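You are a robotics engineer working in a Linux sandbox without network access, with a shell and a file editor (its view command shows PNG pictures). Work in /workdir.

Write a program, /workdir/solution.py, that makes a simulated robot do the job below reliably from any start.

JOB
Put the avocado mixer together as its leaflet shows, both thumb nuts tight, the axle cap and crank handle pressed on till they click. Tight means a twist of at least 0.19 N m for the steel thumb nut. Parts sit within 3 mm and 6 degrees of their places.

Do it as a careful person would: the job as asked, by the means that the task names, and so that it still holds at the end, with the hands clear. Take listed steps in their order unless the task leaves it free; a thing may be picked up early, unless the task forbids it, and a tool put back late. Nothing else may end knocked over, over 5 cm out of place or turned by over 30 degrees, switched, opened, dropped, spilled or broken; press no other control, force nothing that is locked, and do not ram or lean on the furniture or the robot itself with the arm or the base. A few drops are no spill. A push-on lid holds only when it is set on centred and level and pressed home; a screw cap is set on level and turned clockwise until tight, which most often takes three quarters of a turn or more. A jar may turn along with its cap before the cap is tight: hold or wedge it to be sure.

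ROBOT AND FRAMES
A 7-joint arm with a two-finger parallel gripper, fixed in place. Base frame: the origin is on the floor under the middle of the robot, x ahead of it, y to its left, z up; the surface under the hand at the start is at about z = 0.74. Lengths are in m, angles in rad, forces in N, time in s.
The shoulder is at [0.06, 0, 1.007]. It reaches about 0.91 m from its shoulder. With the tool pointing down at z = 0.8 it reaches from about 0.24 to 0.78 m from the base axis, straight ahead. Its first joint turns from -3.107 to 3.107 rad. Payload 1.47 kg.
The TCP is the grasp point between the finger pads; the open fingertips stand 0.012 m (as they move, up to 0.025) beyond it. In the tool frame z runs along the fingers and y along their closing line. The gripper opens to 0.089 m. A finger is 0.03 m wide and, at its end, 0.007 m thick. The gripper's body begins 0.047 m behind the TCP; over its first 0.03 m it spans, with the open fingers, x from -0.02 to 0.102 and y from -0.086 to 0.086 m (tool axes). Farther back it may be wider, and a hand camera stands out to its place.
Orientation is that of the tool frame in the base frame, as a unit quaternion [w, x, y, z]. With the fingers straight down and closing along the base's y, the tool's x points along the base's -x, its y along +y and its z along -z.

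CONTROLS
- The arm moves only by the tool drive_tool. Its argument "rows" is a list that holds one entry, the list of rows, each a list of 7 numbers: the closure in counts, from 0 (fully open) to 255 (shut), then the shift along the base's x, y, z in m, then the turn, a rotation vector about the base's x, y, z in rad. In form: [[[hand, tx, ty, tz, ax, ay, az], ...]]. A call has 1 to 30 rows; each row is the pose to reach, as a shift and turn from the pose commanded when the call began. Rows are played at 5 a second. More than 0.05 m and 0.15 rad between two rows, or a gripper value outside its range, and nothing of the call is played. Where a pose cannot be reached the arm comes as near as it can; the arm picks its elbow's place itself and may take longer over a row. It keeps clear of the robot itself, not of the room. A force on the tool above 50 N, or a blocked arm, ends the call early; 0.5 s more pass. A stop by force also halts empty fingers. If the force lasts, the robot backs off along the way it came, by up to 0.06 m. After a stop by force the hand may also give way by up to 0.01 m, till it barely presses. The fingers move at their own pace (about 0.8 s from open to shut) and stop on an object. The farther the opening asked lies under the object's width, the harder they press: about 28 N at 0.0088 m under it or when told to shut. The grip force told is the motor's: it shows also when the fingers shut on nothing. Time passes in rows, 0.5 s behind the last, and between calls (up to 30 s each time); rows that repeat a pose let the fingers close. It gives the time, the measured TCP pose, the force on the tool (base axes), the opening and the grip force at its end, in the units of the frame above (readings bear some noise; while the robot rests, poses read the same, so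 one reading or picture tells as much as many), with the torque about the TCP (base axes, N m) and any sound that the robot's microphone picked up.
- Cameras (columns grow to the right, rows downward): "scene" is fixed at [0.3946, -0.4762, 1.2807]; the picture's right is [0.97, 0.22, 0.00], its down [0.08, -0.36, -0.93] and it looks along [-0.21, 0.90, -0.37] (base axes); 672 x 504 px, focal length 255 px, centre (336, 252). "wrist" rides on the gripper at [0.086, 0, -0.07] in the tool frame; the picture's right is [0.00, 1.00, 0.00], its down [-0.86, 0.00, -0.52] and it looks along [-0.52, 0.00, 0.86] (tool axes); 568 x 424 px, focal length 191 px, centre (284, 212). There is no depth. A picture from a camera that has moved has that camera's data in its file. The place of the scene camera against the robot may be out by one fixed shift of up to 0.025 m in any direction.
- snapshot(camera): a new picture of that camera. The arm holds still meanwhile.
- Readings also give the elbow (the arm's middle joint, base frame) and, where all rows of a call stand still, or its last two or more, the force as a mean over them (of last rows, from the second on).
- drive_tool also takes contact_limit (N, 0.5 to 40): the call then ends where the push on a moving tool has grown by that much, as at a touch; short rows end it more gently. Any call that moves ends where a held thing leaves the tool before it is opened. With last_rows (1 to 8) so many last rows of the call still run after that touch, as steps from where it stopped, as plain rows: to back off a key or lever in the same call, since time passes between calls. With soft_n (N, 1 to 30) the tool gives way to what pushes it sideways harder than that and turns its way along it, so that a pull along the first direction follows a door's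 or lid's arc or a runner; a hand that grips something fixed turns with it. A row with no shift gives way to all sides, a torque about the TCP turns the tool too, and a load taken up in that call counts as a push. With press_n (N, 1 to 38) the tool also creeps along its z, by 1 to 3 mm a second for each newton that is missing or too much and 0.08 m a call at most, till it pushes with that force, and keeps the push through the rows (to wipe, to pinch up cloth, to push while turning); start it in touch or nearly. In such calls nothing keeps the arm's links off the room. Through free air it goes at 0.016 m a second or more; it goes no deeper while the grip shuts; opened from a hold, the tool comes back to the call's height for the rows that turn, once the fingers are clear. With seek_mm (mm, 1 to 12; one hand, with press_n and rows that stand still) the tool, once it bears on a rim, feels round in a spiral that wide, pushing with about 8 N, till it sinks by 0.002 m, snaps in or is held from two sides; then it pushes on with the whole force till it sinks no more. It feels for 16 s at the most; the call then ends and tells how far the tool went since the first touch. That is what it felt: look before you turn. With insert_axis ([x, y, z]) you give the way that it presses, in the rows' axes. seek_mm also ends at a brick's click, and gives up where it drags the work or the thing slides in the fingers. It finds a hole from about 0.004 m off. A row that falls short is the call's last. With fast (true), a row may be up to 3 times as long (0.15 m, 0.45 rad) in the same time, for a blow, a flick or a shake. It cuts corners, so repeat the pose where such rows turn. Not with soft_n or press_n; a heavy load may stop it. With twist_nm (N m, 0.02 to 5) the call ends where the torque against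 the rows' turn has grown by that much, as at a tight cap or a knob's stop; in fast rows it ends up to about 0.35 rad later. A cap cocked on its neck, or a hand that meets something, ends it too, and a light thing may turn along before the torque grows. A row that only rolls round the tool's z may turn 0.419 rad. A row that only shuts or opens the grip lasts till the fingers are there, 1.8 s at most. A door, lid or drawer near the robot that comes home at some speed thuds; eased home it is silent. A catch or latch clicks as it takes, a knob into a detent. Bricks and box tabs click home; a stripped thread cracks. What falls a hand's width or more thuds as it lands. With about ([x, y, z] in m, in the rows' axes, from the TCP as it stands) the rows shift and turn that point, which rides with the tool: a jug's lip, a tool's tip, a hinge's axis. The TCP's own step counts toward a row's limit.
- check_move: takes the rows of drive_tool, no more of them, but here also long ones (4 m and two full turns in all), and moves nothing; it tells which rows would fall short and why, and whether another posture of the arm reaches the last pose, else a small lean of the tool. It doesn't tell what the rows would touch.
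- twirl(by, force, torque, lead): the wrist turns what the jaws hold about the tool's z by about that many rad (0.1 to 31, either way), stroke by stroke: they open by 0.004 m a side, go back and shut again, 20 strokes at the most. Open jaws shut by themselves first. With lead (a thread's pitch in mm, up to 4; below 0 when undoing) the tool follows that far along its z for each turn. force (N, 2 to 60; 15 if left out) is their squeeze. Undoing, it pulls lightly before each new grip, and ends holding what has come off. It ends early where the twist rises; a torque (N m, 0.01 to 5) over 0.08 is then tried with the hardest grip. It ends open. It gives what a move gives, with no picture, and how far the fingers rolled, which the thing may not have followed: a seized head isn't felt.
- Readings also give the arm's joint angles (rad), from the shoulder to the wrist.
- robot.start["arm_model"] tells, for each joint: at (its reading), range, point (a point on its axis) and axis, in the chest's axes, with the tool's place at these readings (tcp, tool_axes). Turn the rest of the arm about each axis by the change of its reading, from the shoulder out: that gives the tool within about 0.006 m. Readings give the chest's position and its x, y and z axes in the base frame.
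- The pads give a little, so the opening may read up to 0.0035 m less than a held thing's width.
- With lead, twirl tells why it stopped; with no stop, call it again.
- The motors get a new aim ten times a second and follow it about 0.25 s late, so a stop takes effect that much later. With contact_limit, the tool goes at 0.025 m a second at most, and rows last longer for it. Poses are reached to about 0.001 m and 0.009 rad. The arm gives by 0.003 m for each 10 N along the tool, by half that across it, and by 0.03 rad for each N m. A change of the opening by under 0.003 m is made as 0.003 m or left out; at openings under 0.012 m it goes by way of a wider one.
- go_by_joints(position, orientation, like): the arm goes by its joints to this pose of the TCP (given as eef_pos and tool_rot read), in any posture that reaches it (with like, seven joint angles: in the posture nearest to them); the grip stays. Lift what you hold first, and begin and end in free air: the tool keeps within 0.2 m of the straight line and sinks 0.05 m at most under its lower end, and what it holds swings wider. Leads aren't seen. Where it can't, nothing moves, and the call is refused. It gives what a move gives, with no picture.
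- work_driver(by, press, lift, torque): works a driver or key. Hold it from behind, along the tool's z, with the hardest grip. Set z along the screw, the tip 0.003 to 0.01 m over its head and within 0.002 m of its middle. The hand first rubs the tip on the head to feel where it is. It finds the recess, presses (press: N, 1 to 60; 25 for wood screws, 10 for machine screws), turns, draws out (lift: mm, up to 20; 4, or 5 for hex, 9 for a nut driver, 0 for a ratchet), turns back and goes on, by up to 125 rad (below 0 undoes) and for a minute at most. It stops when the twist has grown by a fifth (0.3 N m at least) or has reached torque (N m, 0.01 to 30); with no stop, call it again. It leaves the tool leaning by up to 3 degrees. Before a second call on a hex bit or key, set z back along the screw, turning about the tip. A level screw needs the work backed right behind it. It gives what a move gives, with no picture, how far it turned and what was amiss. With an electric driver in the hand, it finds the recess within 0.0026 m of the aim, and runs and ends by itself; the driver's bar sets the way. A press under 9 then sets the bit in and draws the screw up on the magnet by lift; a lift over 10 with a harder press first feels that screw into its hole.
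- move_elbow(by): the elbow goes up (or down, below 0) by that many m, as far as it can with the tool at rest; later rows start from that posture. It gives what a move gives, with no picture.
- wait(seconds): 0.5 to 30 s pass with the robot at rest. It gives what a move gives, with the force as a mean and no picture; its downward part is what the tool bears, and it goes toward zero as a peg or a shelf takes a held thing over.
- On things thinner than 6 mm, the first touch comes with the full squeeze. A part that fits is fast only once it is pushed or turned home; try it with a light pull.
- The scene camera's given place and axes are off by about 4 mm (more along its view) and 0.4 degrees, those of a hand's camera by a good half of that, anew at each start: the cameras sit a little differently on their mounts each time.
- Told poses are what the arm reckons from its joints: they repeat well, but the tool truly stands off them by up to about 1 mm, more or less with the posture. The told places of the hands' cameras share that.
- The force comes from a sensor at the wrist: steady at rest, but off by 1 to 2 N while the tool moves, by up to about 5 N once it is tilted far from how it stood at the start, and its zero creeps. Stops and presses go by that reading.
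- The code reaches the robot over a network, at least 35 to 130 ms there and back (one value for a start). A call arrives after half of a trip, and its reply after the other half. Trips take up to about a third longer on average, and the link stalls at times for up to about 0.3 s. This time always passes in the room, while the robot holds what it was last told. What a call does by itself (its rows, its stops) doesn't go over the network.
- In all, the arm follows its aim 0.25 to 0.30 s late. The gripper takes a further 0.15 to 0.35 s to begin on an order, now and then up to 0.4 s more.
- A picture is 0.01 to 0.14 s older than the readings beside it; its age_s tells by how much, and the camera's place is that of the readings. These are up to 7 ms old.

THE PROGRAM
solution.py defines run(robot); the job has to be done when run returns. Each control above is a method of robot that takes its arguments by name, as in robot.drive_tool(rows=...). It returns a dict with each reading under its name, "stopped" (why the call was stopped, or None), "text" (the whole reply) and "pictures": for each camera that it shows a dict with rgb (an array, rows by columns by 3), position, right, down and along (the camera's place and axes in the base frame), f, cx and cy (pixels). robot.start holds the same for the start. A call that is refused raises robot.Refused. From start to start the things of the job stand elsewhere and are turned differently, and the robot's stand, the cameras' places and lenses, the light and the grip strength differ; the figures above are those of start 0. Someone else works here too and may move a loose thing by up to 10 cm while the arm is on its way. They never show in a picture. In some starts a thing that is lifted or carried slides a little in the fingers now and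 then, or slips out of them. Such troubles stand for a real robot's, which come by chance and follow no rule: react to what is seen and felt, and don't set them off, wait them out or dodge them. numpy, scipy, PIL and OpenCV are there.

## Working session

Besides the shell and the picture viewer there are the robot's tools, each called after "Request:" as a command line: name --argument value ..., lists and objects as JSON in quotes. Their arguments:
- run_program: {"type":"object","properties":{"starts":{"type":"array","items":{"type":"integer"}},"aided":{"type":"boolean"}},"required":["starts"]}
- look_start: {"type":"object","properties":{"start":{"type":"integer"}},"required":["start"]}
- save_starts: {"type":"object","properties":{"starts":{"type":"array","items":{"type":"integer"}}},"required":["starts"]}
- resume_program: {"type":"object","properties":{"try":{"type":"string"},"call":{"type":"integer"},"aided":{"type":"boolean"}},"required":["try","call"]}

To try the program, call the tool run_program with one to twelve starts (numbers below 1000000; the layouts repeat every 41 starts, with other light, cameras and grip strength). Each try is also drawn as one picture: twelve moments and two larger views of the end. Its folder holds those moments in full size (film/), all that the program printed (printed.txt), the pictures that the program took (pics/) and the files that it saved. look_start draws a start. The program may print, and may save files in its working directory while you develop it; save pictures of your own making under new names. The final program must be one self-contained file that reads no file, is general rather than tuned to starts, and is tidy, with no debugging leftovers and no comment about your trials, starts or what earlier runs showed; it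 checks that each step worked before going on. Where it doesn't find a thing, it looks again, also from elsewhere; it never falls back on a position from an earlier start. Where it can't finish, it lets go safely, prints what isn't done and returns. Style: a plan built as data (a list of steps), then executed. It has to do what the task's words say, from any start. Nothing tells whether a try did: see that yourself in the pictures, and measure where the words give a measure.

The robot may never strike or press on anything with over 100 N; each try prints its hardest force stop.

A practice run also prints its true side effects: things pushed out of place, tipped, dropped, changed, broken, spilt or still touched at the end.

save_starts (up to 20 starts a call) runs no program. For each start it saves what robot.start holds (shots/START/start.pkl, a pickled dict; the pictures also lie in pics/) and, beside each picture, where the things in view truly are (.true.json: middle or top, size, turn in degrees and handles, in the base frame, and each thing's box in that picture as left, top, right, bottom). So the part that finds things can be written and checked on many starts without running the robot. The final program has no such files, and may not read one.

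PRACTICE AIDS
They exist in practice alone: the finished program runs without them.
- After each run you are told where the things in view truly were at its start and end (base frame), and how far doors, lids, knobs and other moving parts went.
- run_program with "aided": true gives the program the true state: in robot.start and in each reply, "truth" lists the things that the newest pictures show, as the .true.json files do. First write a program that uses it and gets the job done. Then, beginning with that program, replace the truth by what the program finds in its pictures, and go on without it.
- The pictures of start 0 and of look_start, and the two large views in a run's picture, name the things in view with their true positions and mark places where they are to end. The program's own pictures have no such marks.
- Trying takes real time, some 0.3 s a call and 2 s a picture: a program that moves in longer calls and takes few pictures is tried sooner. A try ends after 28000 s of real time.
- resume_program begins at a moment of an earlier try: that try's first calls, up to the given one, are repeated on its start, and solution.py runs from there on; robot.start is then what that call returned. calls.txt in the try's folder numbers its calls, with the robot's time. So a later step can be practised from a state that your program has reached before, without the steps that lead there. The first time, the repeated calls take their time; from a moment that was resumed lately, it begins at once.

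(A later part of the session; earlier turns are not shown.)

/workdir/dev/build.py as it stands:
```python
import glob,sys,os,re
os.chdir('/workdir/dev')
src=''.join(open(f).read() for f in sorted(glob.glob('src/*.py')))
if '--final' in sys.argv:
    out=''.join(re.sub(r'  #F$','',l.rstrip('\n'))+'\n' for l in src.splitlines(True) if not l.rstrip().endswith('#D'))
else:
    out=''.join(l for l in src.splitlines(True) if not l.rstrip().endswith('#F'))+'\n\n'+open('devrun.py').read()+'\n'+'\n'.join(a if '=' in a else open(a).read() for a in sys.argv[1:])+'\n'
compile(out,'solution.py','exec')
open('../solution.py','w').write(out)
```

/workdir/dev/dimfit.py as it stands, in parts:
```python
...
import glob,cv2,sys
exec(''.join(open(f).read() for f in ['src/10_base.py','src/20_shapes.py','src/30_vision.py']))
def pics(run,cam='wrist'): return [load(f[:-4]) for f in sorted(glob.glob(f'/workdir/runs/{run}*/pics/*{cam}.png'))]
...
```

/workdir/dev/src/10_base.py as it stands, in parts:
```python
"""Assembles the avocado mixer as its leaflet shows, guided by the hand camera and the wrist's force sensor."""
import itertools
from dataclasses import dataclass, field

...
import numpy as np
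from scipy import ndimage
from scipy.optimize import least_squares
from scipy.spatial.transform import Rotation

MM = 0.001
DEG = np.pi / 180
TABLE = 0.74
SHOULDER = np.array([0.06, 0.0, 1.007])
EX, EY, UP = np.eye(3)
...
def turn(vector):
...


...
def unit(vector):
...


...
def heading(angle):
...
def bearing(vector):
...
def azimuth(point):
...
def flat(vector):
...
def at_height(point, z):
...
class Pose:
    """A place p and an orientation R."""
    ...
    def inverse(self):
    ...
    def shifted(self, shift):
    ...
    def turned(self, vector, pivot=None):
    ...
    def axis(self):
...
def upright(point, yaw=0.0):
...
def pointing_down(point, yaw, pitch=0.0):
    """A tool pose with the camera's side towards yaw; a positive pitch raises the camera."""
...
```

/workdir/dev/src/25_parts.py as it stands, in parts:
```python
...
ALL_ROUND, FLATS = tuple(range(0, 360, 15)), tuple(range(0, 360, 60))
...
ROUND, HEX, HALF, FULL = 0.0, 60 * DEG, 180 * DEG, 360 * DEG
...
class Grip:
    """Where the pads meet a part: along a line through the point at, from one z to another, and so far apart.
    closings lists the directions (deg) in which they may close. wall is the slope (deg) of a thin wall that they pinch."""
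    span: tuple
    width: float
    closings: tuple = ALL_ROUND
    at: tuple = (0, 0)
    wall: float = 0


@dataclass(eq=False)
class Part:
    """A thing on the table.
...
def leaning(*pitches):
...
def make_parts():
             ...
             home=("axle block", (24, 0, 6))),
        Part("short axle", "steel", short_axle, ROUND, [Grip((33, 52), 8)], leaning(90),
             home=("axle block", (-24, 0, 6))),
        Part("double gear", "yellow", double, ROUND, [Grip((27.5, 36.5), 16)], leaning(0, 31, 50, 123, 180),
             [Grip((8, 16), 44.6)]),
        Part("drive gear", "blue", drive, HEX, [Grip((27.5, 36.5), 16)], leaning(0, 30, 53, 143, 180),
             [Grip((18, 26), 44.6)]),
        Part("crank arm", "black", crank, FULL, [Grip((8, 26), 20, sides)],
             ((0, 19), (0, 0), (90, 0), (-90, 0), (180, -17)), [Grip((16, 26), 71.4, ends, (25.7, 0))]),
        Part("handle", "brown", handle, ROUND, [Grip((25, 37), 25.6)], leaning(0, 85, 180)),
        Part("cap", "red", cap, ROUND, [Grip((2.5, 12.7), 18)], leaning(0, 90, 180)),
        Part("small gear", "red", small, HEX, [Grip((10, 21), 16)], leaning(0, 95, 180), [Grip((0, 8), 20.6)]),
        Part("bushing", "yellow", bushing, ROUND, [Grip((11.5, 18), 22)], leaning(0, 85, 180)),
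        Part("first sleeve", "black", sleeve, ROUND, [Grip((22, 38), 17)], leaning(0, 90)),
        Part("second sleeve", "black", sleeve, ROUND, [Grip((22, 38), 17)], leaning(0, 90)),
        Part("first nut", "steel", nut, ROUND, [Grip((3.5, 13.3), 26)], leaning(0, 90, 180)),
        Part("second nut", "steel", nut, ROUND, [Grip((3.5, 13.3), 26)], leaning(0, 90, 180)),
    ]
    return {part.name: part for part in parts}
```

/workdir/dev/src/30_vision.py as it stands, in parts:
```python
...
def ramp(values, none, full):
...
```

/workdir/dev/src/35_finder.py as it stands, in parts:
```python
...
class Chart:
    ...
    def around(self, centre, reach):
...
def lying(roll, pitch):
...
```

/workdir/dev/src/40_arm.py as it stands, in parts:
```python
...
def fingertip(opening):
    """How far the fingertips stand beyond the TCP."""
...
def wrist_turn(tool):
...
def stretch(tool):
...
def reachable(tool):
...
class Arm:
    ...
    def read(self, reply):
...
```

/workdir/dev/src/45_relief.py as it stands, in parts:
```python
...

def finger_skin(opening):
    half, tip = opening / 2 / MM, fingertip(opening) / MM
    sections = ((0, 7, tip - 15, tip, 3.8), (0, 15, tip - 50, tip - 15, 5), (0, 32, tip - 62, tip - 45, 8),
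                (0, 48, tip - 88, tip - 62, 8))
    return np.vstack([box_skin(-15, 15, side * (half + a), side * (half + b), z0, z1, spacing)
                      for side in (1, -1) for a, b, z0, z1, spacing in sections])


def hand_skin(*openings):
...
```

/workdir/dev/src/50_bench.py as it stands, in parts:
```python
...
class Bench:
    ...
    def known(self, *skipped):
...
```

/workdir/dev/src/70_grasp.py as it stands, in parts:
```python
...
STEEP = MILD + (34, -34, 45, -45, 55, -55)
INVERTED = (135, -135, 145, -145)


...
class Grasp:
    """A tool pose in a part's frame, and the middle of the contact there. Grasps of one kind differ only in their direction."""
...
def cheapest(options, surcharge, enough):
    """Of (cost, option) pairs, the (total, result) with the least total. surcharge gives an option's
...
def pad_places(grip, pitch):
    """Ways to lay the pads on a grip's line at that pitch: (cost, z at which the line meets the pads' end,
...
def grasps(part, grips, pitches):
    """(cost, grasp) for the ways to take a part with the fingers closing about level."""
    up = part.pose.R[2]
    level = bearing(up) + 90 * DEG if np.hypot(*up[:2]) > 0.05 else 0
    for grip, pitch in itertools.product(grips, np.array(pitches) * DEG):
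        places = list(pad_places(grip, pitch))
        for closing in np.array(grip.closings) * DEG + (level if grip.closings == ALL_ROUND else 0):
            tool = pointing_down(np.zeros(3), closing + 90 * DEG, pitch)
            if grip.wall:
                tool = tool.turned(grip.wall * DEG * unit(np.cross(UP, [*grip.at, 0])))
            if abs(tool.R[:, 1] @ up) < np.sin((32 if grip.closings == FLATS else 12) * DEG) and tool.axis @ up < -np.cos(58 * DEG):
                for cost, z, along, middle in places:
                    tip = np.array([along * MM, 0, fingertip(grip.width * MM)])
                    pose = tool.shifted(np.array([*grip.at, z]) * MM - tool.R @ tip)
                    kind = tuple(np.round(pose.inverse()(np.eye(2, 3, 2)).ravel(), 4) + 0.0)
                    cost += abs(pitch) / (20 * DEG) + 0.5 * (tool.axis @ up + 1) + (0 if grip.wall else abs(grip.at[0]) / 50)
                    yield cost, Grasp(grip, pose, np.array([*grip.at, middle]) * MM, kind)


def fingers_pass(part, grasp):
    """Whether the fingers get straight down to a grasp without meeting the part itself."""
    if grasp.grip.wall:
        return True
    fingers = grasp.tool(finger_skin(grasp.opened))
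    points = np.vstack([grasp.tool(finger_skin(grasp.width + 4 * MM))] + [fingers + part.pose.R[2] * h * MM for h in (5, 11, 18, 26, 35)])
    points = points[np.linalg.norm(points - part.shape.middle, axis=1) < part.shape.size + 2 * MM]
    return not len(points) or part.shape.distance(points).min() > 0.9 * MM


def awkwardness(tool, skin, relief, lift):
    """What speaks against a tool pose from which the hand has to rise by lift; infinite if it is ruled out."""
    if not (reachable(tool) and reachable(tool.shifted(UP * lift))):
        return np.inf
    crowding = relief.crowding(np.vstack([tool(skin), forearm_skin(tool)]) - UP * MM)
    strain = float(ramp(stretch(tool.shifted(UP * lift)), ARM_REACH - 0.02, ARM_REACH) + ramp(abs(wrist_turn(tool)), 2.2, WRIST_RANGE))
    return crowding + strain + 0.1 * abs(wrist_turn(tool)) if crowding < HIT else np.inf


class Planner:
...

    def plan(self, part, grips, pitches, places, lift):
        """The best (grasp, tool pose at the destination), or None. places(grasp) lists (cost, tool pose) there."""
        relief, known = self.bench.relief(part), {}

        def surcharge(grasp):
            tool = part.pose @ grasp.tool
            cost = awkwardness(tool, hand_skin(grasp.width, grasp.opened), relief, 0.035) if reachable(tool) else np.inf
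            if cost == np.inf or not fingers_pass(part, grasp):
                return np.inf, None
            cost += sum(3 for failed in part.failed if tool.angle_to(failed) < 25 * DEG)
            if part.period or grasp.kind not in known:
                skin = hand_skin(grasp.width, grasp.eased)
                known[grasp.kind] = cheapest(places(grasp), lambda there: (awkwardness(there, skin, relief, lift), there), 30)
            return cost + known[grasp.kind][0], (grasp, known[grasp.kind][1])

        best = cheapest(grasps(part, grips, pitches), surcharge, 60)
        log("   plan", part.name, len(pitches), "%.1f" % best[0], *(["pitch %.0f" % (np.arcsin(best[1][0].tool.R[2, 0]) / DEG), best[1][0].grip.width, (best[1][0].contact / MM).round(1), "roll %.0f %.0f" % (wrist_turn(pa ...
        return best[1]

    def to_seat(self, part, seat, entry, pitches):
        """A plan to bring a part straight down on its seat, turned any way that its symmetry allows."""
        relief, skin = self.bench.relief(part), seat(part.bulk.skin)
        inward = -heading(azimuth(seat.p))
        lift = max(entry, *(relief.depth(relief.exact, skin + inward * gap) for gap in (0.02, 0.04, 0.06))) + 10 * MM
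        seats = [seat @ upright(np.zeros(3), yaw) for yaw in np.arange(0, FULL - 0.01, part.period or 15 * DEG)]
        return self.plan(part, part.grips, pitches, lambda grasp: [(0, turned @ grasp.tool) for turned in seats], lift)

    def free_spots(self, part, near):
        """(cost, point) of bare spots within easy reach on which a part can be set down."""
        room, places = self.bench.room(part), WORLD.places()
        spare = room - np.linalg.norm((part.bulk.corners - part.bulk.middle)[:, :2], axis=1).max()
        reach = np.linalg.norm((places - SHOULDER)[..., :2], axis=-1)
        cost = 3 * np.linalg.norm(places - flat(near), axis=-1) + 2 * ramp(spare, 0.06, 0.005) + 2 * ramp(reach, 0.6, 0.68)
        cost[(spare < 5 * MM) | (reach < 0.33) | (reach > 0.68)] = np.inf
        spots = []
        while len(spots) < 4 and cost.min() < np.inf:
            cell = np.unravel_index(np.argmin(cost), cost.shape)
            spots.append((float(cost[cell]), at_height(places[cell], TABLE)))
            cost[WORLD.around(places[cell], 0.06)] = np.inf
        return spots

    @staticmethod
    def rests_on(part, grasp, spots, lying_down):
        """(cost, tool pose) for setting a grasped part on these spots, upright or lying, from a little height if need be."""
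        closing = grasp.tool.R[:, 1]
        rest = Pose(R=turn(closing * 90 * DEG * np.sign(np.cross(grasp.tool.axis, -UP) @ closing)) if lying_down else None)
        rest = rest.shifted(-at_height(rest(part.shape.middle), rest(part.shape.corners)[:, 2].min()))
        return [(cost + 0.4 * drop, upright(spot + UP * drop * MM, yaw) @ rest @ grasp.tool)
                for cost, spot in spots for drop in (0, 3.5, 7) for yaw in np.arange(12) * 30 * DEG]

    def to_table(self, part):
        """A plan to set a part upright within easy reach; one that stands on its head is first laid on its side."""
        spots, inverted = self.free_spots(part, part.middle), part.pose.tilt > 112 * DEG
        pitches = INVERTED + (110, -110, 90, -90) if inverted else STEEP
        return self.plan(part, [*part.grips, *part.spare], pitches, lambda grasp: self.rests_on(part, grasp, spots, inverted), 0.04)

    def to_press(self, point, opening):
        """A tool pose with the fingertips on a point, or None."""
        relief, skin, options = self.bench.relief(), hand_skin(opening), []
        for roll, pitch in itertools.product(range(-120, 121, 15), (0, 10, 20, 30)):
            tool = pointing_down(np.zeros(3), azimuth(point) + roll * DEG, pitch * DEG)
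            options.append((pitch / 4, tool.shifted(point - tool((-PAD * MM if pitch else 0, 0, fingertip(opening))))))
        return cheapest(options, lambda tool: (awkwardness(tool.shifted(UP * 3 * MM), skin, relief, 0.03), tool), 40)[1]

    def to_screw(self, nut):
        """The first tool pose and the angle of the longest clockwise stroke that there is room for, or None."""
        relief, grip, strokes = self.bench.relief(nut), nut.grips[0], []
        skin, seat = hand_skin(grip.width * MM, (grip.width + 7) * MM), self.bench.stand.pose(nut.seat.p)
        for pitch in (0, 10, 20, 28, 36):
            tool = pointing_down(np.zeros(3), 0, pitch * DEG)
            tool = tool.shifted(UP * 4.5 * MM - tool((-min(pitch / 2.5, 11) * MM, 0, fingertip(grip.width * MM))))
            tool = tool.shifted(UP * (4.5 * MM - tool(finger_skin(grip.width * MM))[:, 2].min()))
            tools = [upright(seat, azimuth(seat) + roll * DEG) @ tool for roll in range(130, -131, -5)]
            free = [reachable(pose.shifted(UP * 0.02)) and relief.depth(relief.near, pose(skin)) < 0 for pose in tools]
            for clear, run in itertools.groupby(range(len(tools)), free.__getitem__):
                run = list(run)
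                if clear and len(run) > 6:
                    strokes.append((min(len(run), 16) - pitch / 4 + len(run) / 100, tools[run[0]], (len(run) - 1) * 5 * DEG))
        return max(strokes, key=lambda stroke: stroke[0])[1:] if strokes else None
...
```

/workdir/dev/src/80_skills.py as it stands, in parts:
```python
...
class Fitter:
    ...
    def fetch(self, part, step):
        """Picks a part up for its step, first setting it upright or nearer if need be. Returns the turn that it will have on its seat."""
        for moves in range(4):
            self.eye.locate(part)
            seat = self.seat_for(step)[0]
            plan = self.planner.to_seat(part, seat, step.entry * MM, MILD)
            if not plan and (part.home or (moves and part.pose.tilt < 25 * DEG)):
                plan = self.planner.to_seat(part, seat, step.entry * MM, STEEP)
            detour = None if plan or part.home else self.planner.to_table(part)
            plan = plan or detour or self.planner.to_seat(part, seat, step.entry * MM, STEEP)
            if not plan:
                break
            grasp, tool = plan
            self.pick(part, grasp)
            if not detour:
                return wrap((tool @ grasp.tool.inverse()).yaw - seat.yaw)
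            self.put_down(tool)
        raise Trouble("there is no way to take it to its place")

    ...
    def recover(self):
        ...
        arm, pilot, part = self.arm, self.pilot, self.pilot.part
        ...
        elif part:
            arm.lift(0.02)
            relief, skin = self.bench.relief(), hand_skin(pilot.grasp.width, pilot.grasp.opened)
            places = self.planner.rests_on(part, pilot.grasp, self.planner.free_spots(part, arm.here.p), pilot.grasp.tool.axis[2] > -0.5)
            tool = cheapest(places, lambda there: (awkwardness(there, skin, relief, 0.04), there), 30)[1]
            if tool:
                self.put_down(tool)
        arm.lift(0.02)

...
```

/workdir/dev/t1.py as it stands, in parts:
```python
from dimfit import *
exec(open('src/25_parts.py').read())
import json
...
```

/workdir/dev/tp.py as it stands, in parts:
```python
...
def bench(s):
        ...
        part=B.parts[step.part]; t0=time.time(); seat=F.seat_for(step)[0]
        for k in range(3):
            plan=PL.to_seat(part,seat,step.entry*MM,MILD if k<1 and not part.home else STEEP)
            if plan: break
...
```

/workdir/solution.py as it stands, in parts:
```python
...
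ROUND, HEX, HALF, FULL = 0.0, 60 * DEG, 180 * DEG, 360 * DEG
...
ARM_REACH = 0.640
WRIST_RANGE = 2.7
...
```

```bash
cd /workdir/dev; python - <<'E'
p='src/70_grasp.py'; s=open(p).read()
s=s.replace('''INVERTED = (135, -135, 145, -145)
''','''ANY_PITCH = STEEP + tuple(sign * pitch for pitch in (40, 50, 70, 90, 110, 125, 135, 145, 180) for sign in (1, -1))
MOST_LEAN = 58 * DEG
''')
s=s.replace("tool.axis @ up < -np.cos(58 * DEG)","tool.axis @ up < -np.cos(MOST_LEAN)")
s=s.replace("cost += abs(pitch) / (20 * DEG) + 0.5 * (tool.axis @ up + 1) + (0 if grip.wall else abs(grip.at[0]) / 50)",
"cost += min(abs(pitch) / (12 * DEG), 3) + 2 * (tool.axis @ up + 1) + (0 if grip.wall else abs(grip.at[0]) / 20)")
s=s.replace('''    def plan(self, part, grips, pitches, places, lift):
        """The best (grasp, tool pose at the destination), or None. places(grasp) lists (cost, tool pose) there."""''','''    def plan(self, part, grips, pitches, places, lift, any_turn):
        """The best (grasp, tool pose at the destination), or None. places(grasp) lists (cost, tool pose) there.
        any_turn: it doesn't matter how the part is turned about its axis there."""''')
s=s.replace('''            tool = part.pose @ grasp.tool
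            cost = awkwardness(tool, hand_skin(grasp.width, grasp.opened), relief, 0.035) if reachable(tool) else np.inf
''','''            tool = part.pose @ grasp.tool
            if not reachable(tool) or (any_turn and known.get(grasp.kind, (0,))[0] == np.inf):
                return np.inf, None
            cost = awkwardness(tool, hand_skin(grasp.width, grasp.opened), relief, 0.035)
''')
s=s.replace("if part.period or grasp.kind not in known:","if not (any_turn and grasp.kind in known):")
s=s.replace("for turned in seats], lift)","for turned in seats], lift, not part.period)")
a=s.index("    @staticmethod\n    def rests_on"); b=s.index("    def to_press")
s=s[:a]+'''    @staticmethod
    def rests_on(part, grasp, spots, rest):
        """(cost, tool pose) for setting a grasped part on these spots in that way of lying, from a little height
        if need be. The top of a part that is laid down had best point to the robot."""
        turns = [lying(*rest)] if part.period > HEX else [turn(grasp.tool.R[:, 1] * sign * rest[1] * DEG) for sign in (1, -1)]
        pose = Pose(R=min(turns, key=lambda rotation: rotation[2] @ grasp.tool.axis))
        pose = pose.shifted(-at_height(pose(part.shape.middle), pose(part.shape.corners)[:, 2].min()))
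        tool = pose @ grasp.tool
        drop = max(0, 1.5 * MM - tool(hand_skin(grasp.width, grasp.opened))[:, 2].min())
        if drop > 7 * MM or tool.axis[2] > -np.cos(MOST_LEAN) or abs(tool.R[2, 1]) > 0.35:
            return []
        return [(cost + 0.5 * drop / MM + 2 * (1 + turn(UP * yaw) @ pose.axis @ heading(azimuth(spot))), upright(spot + UP * drop, yaw) @ tool)
                for cost, spot in spots for yaw in np.arange(12) * 30 * DEG]

    def to_table(self, part):
        """A plan to set a part down within easy reach, as upright as one move can make it."""
        spots = self.free_spots(part, part.middle)
        for rest in sorted(part.rests, key=lambda angles: np.hypot(*angles)):
            plan = self.plan(part, [*part.grips, *part.spare], ANY_PITCH,
                             lambda grasp: self.rests_on(part, grasp, spots, rest), 0.04, part.period <= HEX)
            if plan:
                return plan

    def out_of_hand(self, part, grasp, near):
        """A tool pose in which the part in the fingers can be set down, or None."""
        relief, skin, spots = self.bench.relief(), hand_skin(grasp.width, grasp.opened), self.free_spots(part, near)
        places = [(cost + np.hypot(*rest) / 20, tool) for rest in part.rests for cost, tool in self.rests_on(part, grasp, spots, rest)]
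        return cheapest(places, lambda tool: (awkwardness(tool, skin, relief, 0.04), tool), 30)[1]

'''+s[b:]
s=s.replace('''"pitch %.0f" % (np.arcsin(best[1][0].tool.R[2, 0]) / DEG)''','''"pitch %.0f" % (np.arctan2(best[1][0].tool.R[2, 0], -best[1][0].tool.R[2, 2]) / DEG)''')
open(p,'w').write(s)
p='src/80_skills.py'; s=open(p).read()
a=s.index("            relief, skin = self.bench.relief(), hand_skin(pilot.grasp.width"); b=s.index("            if tool:\n                self.put_down")
s=s[:a]+"            tool = self.planner.out_of_hand(part, pilot.grasp, arm.here.p)\n"+s[b:]
s=s.replace("for moves in range(4):","for moves in range(5):")
open(p,'w').write(s)
p='src/45_relief.py'; s=open(p).read()
s=s.replace('''def finger_skin(opening):''','''@functools.lru_cache(maxsize=100)
def finger_skin(opening):''')
open(p,'w').write(s)
p='src/10_base.py'; s=open(p).read()
s=s.replace('''import itertools
''','''import functools
import itertools
''').replace('''from scipy import ndimage
from scipy.optimize import least_squares
''','')
open(p,'w').write(s)
E
sed -i 's/for k in range(3):/for k in range(4):/; s/MILD if k<1 and not part.home else STEEP/MILD if (k<1 or part.pose.tilt>.4) and not part.home else STEEP/' tp.py
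python tp.py 2 1 3 4 5 8 11 16 | grep -v "pitch -\?[08] \|press 0\|(260, 0)"
```

```text
===== 2 over 0
-> 0 0.0s
   plan bowl 7 2.3 pitch 16 4.5 [ 14.1 -52.4  64.5] roll -38 88
      stroke (85, 0)
   plan crank arm 7 inf
   plan crank arm 31 inf
   plan crank arm 31 inf
   plan crank arm 31 7.4 pitch 90 71.4 [25.7  0.  21. ] roll 5 -133
      restaged at r 0.45 z 0.0 tilt 90
   plan crank arm 7 inf
   plan crank arm 31 7.2 pitch 55 71.4 [25.7  0.  21. ] roll -133 -14
      restaged at r 0.45 z 0.0 tilt 0
      2.1s
   plan handle 7 inf
   plan handle 31 inf
   plan handle 31 3.7 pitch -90 25.6 [ 0.  0. 31.] roll 136 -14
      restaged at r 0.60 z 0.0 tilt 85
   plan handle 7 inf
   plan handle 31 5.7 pitch -45 25.6 [ 0.  0. 31.] roll -14 75
      restaged at r 0.60 z 0.0 tilt 0
===== 1 over 0.16787532083753176
(-1, 270, 0) (-1, 270, 0) (1, 210, 30) (1, 210, 30) (1, 180, 20) (1, 210, 20) (1, 210, 20) (1, 210, 10) (1, 180, 0) (1, 180, 0) (1, 180, 0) (-1, 180, 0) -> 0.0007409412347973987 1.2s
   plan small gear 7 inf
   plan small gear 31 inf
   plan small gear 31 5.0 pitch -135 20.6 [0. 0. 4.] roll -84 7
      restaged at r 0.35 z 0.9 tilt 95
   plan small gear 7 inf
   plan small gear 31 inf
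   plan small gear 31 3.3 pitch -90 20.6 [0. 0. 4.] roll 7 7
      restaged at r 0.35 z 0.0 tilt 95
   plan small gear 7 inf
   plan small gear 31 inf
   plan small gear 31 3.3 pitch -90 20.6 [0. 0. 4.] roll 7 7
      restaged at r 0.35 z 0.0 tilt 95
   plan small gear 7 inf
   plan small gear 31 inf
   plan small gear 31 3.3 pitch -90 20.6 [0. 0. 4.] roll 7 7
      restaged at r 0.35 z 0.0 tilt 95
      6.2s
   plan second nut 7 inf
   plan second nut 31 inf
   plan second nut 31 inf
   plan second nut 31 inf
   NO WAY second nut 0.8230634394737012 80.54718498611604
      stroke (85, 0)
   plan handle 7 inf
   plan handle 31 6.6 pitch -45 25.6 [ 0.  0. 31.] roll 1 -74
      restaged at r 0.61 z 0.0 tilt 0
===== 3 over 0
-> 0 0.0s
      stroke (90, 0)
   plan handle 7 inf
   plan handle 31 5.7 pitch 55 25.6 [ 0.  0. 31.] roll 124 13
      restaged at r 0.58 z 0.0 tilt 0
===== 4 over 0.13164273751537092
(-1, 300, 0) (-1, 330, 0) (-1, 330, 0) (1, 150, 20) (1, 180, 30) (1, 150, 20) (1, 180, 20) (1, 210, 20) (1, 180, 10) (1, 210, 0) (1, 240, 0) (1, 210, 0) -> 0 1.2s
      stroke (90, 0)
   plan handle 7 inf
   plan handle 31 6.5 pitch -50 25.6 [ 0.  0. 33.] roll 121 -91
      restaged at r 0.60 z 0.0 tilt 0
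===== 5 over 0.054169781719746624
(1, 120, 10) (1, 180, 10) (1, 150, 10) (1, 180, 10) (1, 150, 0) (1, 180, 0) (1, 180, 0) -> 0 1.1s
   plan bushing 7 inf
   plan bushing 31 inf
   plan bushing 31 inf
   plan bushing 31 6.0 pitch 180 22 [ 0.  0. 14.] roll 7 10
      restaged at r 0.53 z 0.0 tilt 180
   plan bushing 7 inf
   plan bushing 31 inf
   plan bushing 31 inf
   plan bushing 31 5.3 pitch 180 22 [ 0.  0. 14.] roll -5 10
      restaged at r 0.53 z 0.0 tilt 180
   plan bushing 7 inf
   plan bushing 31 inf
   plan bushing 31 inf
   plan bushing 31 5.3 pitch 180 22 [ 0.  0. 14.] roll -5 10
      restaged at r 0.53 z 0.0 tilt 180
   plan bushing 7 inf
   plan bushing 31 inf
   plan bushing 31 inf
   plan bushing 31 5.3 pitch 180 22 [ 0.  0. 14.] roll -5 10
      restaged at r 0.53 z 0.0 tilt 180
      13.7s
   plan first sleeve 7 4.0 pitch 16 17 [ 0.  0. 30.] roll 5 0
      stroke (85, 0)
   plan crank arm 7 inf
   plan crank arm 31 inf
   plan crank arm 31 inf
   plan crank arm 31 inf
   plan crank arm 31 inf
   plan crank arm 31 inf
   NO WAY crank arm 0.3130754774360206 90.91226627473407
   plan handle 7 inf
   plan handle 31 6.6 pitch -45 25.6 [ 0.   0.  30.7] roll -49 72
      restaged at r 0.60 z 0.0 tilt 0
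===== 8 over 0
-> 0 0.0s
      stroke (90, 0)
   plan crank arm 7 inf
   plan crank arm 31 8.4 pitch -34 71.4 [25.7  0.  21.8] roll -19 -63
      restaged at r 0.59 z 0.0 tilt 0
   plan handle 7 inf
   plan handle 31 6.2 pitch -34 25.6 [ 0.  0. 31.] roll -6 -6
      restaged at r 0.40 z 0.0 tilt 0
===== 11 over 0.15143437297951134
(-1, 180, 0) (1, 240, 30) (1, 240, 30) (1, 240, 20) (1, 270, 10) (1, 240, 20) (1, 270, 10) (1, 240, 0) (1, 240, 0) -> 0.00020813263041075114 1.4s
   plan small gear 7 inf
   plan small gear 31 inf
   plan small gear 31 4.3 pitch -90 20.6 [0. 0. 4.] roll 144 -2
      restaged at r 0.60 z 0.0 tilt 95
   plan small gear 7 inf
   plan small gear 31 inf
   plan small gear 31 3.2 pitch -90 20.6 [0. 0. 4.] roll -2 -2
      restaged at r 0.60 z 0.0 tilt 95
   plan small gear 7 inf
   plan small gear 31 inf
   plan small gear 31 3.2 pitch -90 20.6 [0. 0. 4.] roll -2 -2
      restaged at r 0.60 z 0.0 tilt 95
   plan small gear 7 inf
   plan small gear 31 inf
   plan small gear 31 3.2 pitch -90 20.6 [0. 0. 4.] roll -2 -2
      restaged at r 0.60 z 0.0 tilt 95
      3.1s
   plan second nut 7 inf
   plan second nut 31 6.6 pitch 34 26 [ 0.   0.  10.4] roll 5 -6
      restaged at r 0.60 z 0.0 tilt 0
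      stroke (85, 0)
   plan handle 7 inf
   plan handle 31 5.6 pitch 55 25.6 [ 0.  0. 31.] roll 71 0
      restaged at r 0.60 z 0.0 tilt 0
===== 16 over 0.05424259740137982
(1, 0, 10) (1, 330, 10) (1, 330, 10) (1, 300, 10) (1, 330, 0) (-1, 180, 0) (-1, 150, 0) -> 0 1.1s
   plan small gear 7 inf
   plan small gear 31 inf
   plan small gear 31 9.4 pitch 90 16 [ 0.   0.  16.2] roll 146 126
      restaged at r 0.57 z 0.0 tilt 95
   plan small gear 7 inf
   plan small gear 31 7.8 pitch -40 16 [ 0.   0.  17.5] roll -54 66
      restaged at r 0.57 z 1.6 tilt 0
      2.7s
      stroke (85, 0)
   plan crank arm 7 6.9 pitch -24 20 [ 0.  0. 19.] roll 5 119
   plan handle 7 inf
   plan handle 31 6.2 pitch 55 25.6 [ 0.   0.  29.9] roll -114 -0
      restaged at r 0.60 z 0.0 tilt 0
```

```bash
cd /workdir/dev; python - <<'E'
p='src/25_parts.py'; s=open(p).read()
s=s.replace('''wall is the slope (deg) of a thin wall that they pinch."""''','''wall is the slope (deg) of a thin wall that they pinch.
    All this holds in the part's axes, rolled about x by roll (deg)."""''')
s=s.replace("    wall: float = 0\n","    wall: float = 0\n    roll: float = 0\n")
s=s.replace("[Grip((16, 26), 71.4, ends, (25.7, 0))]),","\n             [Grip((16, 26), 71.4, ends, (25.7, 0)), Grip((-6, 6), 6.8, sides, (28, -21.9), roll=-90)]),").replace("(180, -17)), \n","(180, -17)),\n")
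s=s.replace("leaning(0, 85, 180)),\n        Part(\"first sleeve\"","leaning(0, 85, 180), [Grip((10, 18), 22)]),\n        Part(\"first sleeve\"")
open(p,'w').write(s)

p='src/70_grasp.py'; s=open(p).read()
a=s.index("    up = part.pose.R[2]\n"); b=s.index("def fingers_pass")
s=s[:a]+'''    for grip, pitch in itertools.product(grips, np.array(pitches) * DEG):
        frame, places = Pose(R=lying(grip.roll, 0)), list(pad_places(grip, pitch))
        up = (part.pose @ frame).R[2]
        level = bearing(up) + 90 * DEG if grip.closings == ALL_ROUND and np.hypot(*up[:2]) > 0.05 else 0
        for closing in np.array(grip.closings) * DEG + level:
            tool = pointing_down(np.zeros(3), closing + 90 * DEG, pitch).turned(grip.wall * DEG * unit(np.cross(UP, [*grip.at, 0])))
            if abs(tool.R[:, 1] @ up) < np.sin((32 if grip.closings == FLATS else 12) * DEG) and tool.axis @ up < -np.cos(MOST_LEAN):
                for cost, z, along, middle in places:
                    tip = np.array([along * MM, 0, fingertip(grip.width * MM)])
                    pose = frame @ tool.shifted(np.array([*grip.at, z]) * MM - tool.R @ tip)
                    kind = tuple(np.round(pose.inverse()([UP, -UP]).ravel(), 4))
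                    cost += min(abs(pitch) / (12 * DEG), 3) + 2 * (tool.axis @ up + 1) + (0 if grip.wall else abs(grip.at[0]) / 20)
                    yield cost, Grasp(grip, pose, frame(np.array([*grip.at, middle]) * MM), kind)


'''+s[b:]
a=s.index("    def free_spots"); b=s.index("    def to_table")
s=s[:a]+'''    def free_spots(self, part, near):
        """Bare spots within easy reach, in various turns, on which a part can be set down: (cost, further cost
        of taking it up again aslant if it lies with its top along the spot's x, pose of the spot)."""
        room, places, relief = self.bench.room(part), WORLD.places(), self.bench.relief(part)
        spare = room - np.linalg.norm((part.bulk.corners - part.bulk.middle)[:, :2], axis=1).max()
        reach = np.linalg.norm((places - SHOULDER)[..., :2], axis=-1)
        cost = 3 * np.linalg.norm(places - flat(near), axis=-1) + 2 * ramp(spare, 0.06, 0.005) + 2 * ramp(reach, 0.6, 0.68)
        cost[(spare < 5 * MM) | (reach < 0.36) | (reach > 0.68)] = np.inf
        aslant, skin, spots = pointing_down((0.02, 0, 0.03), HALF, 54 * DEG), hand_skin(40 * MM), []
        while len(spots) < 7 * 12 and cost.min() < np.inf:
            cell = np.unravel_index(np.argmin(cost), cost.shape)
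            for yaw in np.arange(12) * 30 * DEG:
                spot = upright(at_height(places[cell], TABLE), yaw)
                spots.append((float(cost[cell]), min(awkwardness(spot @ aslant, skin, relief, 0.035), 20), spot))
            cost[WORLD.around(places[cell], 0.06)] = np.inf
        return spots

    @staticmethod
    def rests_on(part, grasp, spots, rest):
        """(cost, tool pose) for setting a grasped part on these spots in that way of lying, from a little height if need be."""
        turns = [lying(*rest)] if part.period > HEX else [turn(grasp.tool.R[:, 1] * sign * rest[1] * DEG) for sign in (1, -1)]
        pose = Pose(R=min(turns, key=lambda rotation: rotation[2] @ grasp.tool.axis))
        standing = pose.tilt < 25 * DEG
        pose = pose.turned(UP * (0 if standing else -bearing(pose.axis)))
        tool = pose.shifted(-at_height(pose(part.shape.middle), pose(part.shape.corners)[:, 2].min())) @ grasp.tool
        drop = max(0, 1.5 * MM - tool(hand_skin(grasp.width, grasp.opened))[:, 2].min())
        if drop > (7 if standing else 13) * MM or tool.axis[2] > -np.cos(MOST_LEAN) or abs(tool.R[2, 1]) > 0.35:
            return []
        return [(cost + 0.5 * drop / MM + (0 if standing else again), spot @ tool.shifted(UP * drop)) for cost, again, spot in spots]

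'''+s[b:]
s=s.replace('''    """What speaks against a tool pose from which the hand has to rise by lift; infinite if it is ruled out."""''','''    """What speaks against a tool pose from which the hand has to rise by lift; infinite if it is ruled out."""''')
s=s.replace("strain = float(ramp(stretch(tool.shifted(UP * lift)), ARM_REACH - 0.02, ARM_REACH) + ramp(abs(wrist_turn(tool)), 2.2, WRIST_RANGE))",
"strain = float(ramp(stretch(tool.shifted(UP * lift)), ARM_REACH - 0.02, ARM_REACH) + 3 * ramp(stretch(tool), 0.3, 0.17)\n                   + 2 * ramp(abs(wrist_turn(tool)), 2.0, WRIST_RANGE))")
open(p,'w').write(s)
E
python - <<'E'
import numpy as np
from tf import *
print(Pose(R=lying(-90,0))(np.array([28,-21.9,0])))
E
python tp.py 2 1 5 11 16 | grep -v "pitch -\?[08] \|press 0\|(260, 0)\| inf$"
```

```text
[ 2.80000000e+01 -1.34098825e-15  2.19000000e+01]
===== 2 over 0
-> 0 0.0s
   plan bowl 7 2.3 pitch 16 4.5 [ 14.1 -52.4  64.5] roll -38 88
      stroke (85, 0)
   plan crank arm 31 3.7 pitch -63 6.8 [28.  -0.  21.9] roll -85 47
      restaged at r 0.45 z 0.0 tilt 90
   plan crank arm 31 5.6 pitch -34 71.4 [25.7  0.  21. ] roll -44 -42
      restaged at r 0.45 z 0.0 tilt 0
      4.0s
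   plan handle 31 3.6 pitch 90 25.6 [ 0.  0. 31.] roll -44 81
      restaged at r 0.60 z 0.0 tilt 85
   plan handle 31 3.4 pitch 55 25.6 [ 0.  0. 31.] roll 80 -8
      restaged at r 0.60 z 0.0 tilt 0
===== 1 over 0.16787532083753176
(-1, 270, 0) (-1, 270, 0) (1, 210, 30) (1, 210, 30) (1, 180, 20) (1, 210, 20) (1, 210, 20) (1, 210, 10) (1, 180, 0) (1, 180, 0) (1, 180, 0) (-1, 180, 0) -> 0.0007409412347973987 1.1s
   plan small gear 31 6.1 pitch 145 20.6 [0. 0. 4.] roll 82 -103
      restaged at r 0.36 z 2.7 tilt 95
   plan small gear 31 6.0 pitch -40 16 [ 0.   0.  17.5] roll 84 -9
      restaged at r 0.36 z 1.6 tilt 0
      7.6s
   NO WAY second nut 0.8230634394737012 80.54718498611604
      stroke (85, 0)
   plan handle 31 4.6 pitch -45 25.6 [ 0.  0. 31.] roll 1 -74
      restaged at r 0.61 z 0.0 tilt 0
===== 5 over 0.054169781719746624
(1, 120, 10) (1, 180, 10) (1, 150, 10) (1, 180, 10) (1, 150, 0) (1, 180, 0) (1, 180, 0) -> 0 1.0s
   plan bushing 31 12.6 pitch -125 22 [ 0.  0. 12.] roll 99 -48
      restaged at r 0.53 z 8.2 tilt 85
   plan bushing 31 4.3 pitch 55 22 [ 0.  0. 14.] roll 129 11
      restaged at r 0.53 z 0.0 tilt 0
      8.3s
   plan first sleeve 7 4.0 pitch 16 17 [ 0.  0. 30.] roll 5 0
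      stroke (85, 0)
   plan crank arm 31 4.9 pitch 68 6.8 [28.   0.7 21.9] roll -26 -83
      restaged at r 0.56 z -0.0 tilt 90
   plan crank arm 31 5.6 pitch -34 71.4 [25.7  0.  21. ] roll 7 -82
      restaged at r 0.56 z 0.0 tilt 0
      3.3s
   plan handle 31 4.6 pitch -45 25.6 [ 0.   0.  30.7] roll -49 72
      restaged at r 0.60 z 0.0 tilt 0
===== 11 over 0.15143437297951134
(-1, 180, 0) (1, 240, 30) (1, 240, 30) (1, 240, 20) (1, 270, 10) (1, 240, 20) (1, 270, 10) (1, 240, 0) (1, 240, 0) -> 0.00020813263041075114 1.2s
   plan small gear 31 3.8 pitch 90 20.6 [0. 0. 4.] roll -36 89
      restaged at r 0.60 z 0.0 tilt 95
   plan small gear 31 5.9 pitch -40 16 [ 0.   0.  17.5] roll -93 86
      restaged at r 0.60 z 1.6 tilt 0
      2.8s
   plan second nut 31 4.6 pitch 34 26 [ 0.   0.  10.4] roll 5 -6
      restaged at r 0.60 z 0.0 tilt 0
      stroke (85, 0)
   plan handle 31 3.6 pitch 55 25.6 [ 0.  0. 31.] roll 71 0
      restaged at r 0.60 z 0.0 tilt 0
===== 16 over 0.05424259740137982
(1, 0, 10) (1, 330, 10) (1, 330, 10) (1, 300, 10) (1, 330, 0) (-1, 180, 0) (-1, 150, 0) -> 0 1.0s
   plan small gear 31 9.5 pitch 90 16 [ 0.   0.  16.2] roll 146 66
      restaged at r 0.57 z 0.0 tilt 95
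   plan small gear 31 5.9 pitch -40 16 [ 0.   0.  17.5] roll -115 66
      restaged at r 0.57 z 1.6 tilt 0
      3.2s
      stroke (85, 0)
   plan crank arm 7 7.1 pitch -24 20 [ 0.  0. 19.] roll 5 119
   plan handle 31 4.2 pitch 55 25.6 [ 0.   0.  29.9] roll -114 -0
      restaged at r 0.60 z 0.0 tilt 0
```

```bash
cd /workdir/dev; wc -l src/*.py devrun.py build.py; python build.py; wc -l ../solution.py
```

```text
   119 src/10_base.py
   116 src/20_shapes.py
   147 src/25_parts.py
   196 src/30_vision.py
   191 src/35_finder.py
   190 src/40_arm.py
   124 src/45_relief.py
   101 src/50_bench.py
    44 src/55_pilot.py
   252 src/60_eye.py
   259 src/70_grasp.py
   321 src/80_skills.py
    61 src/90_plan.py
    58 devrun.py
     9 build.py
  2188 total
2182 ../solution.py
```

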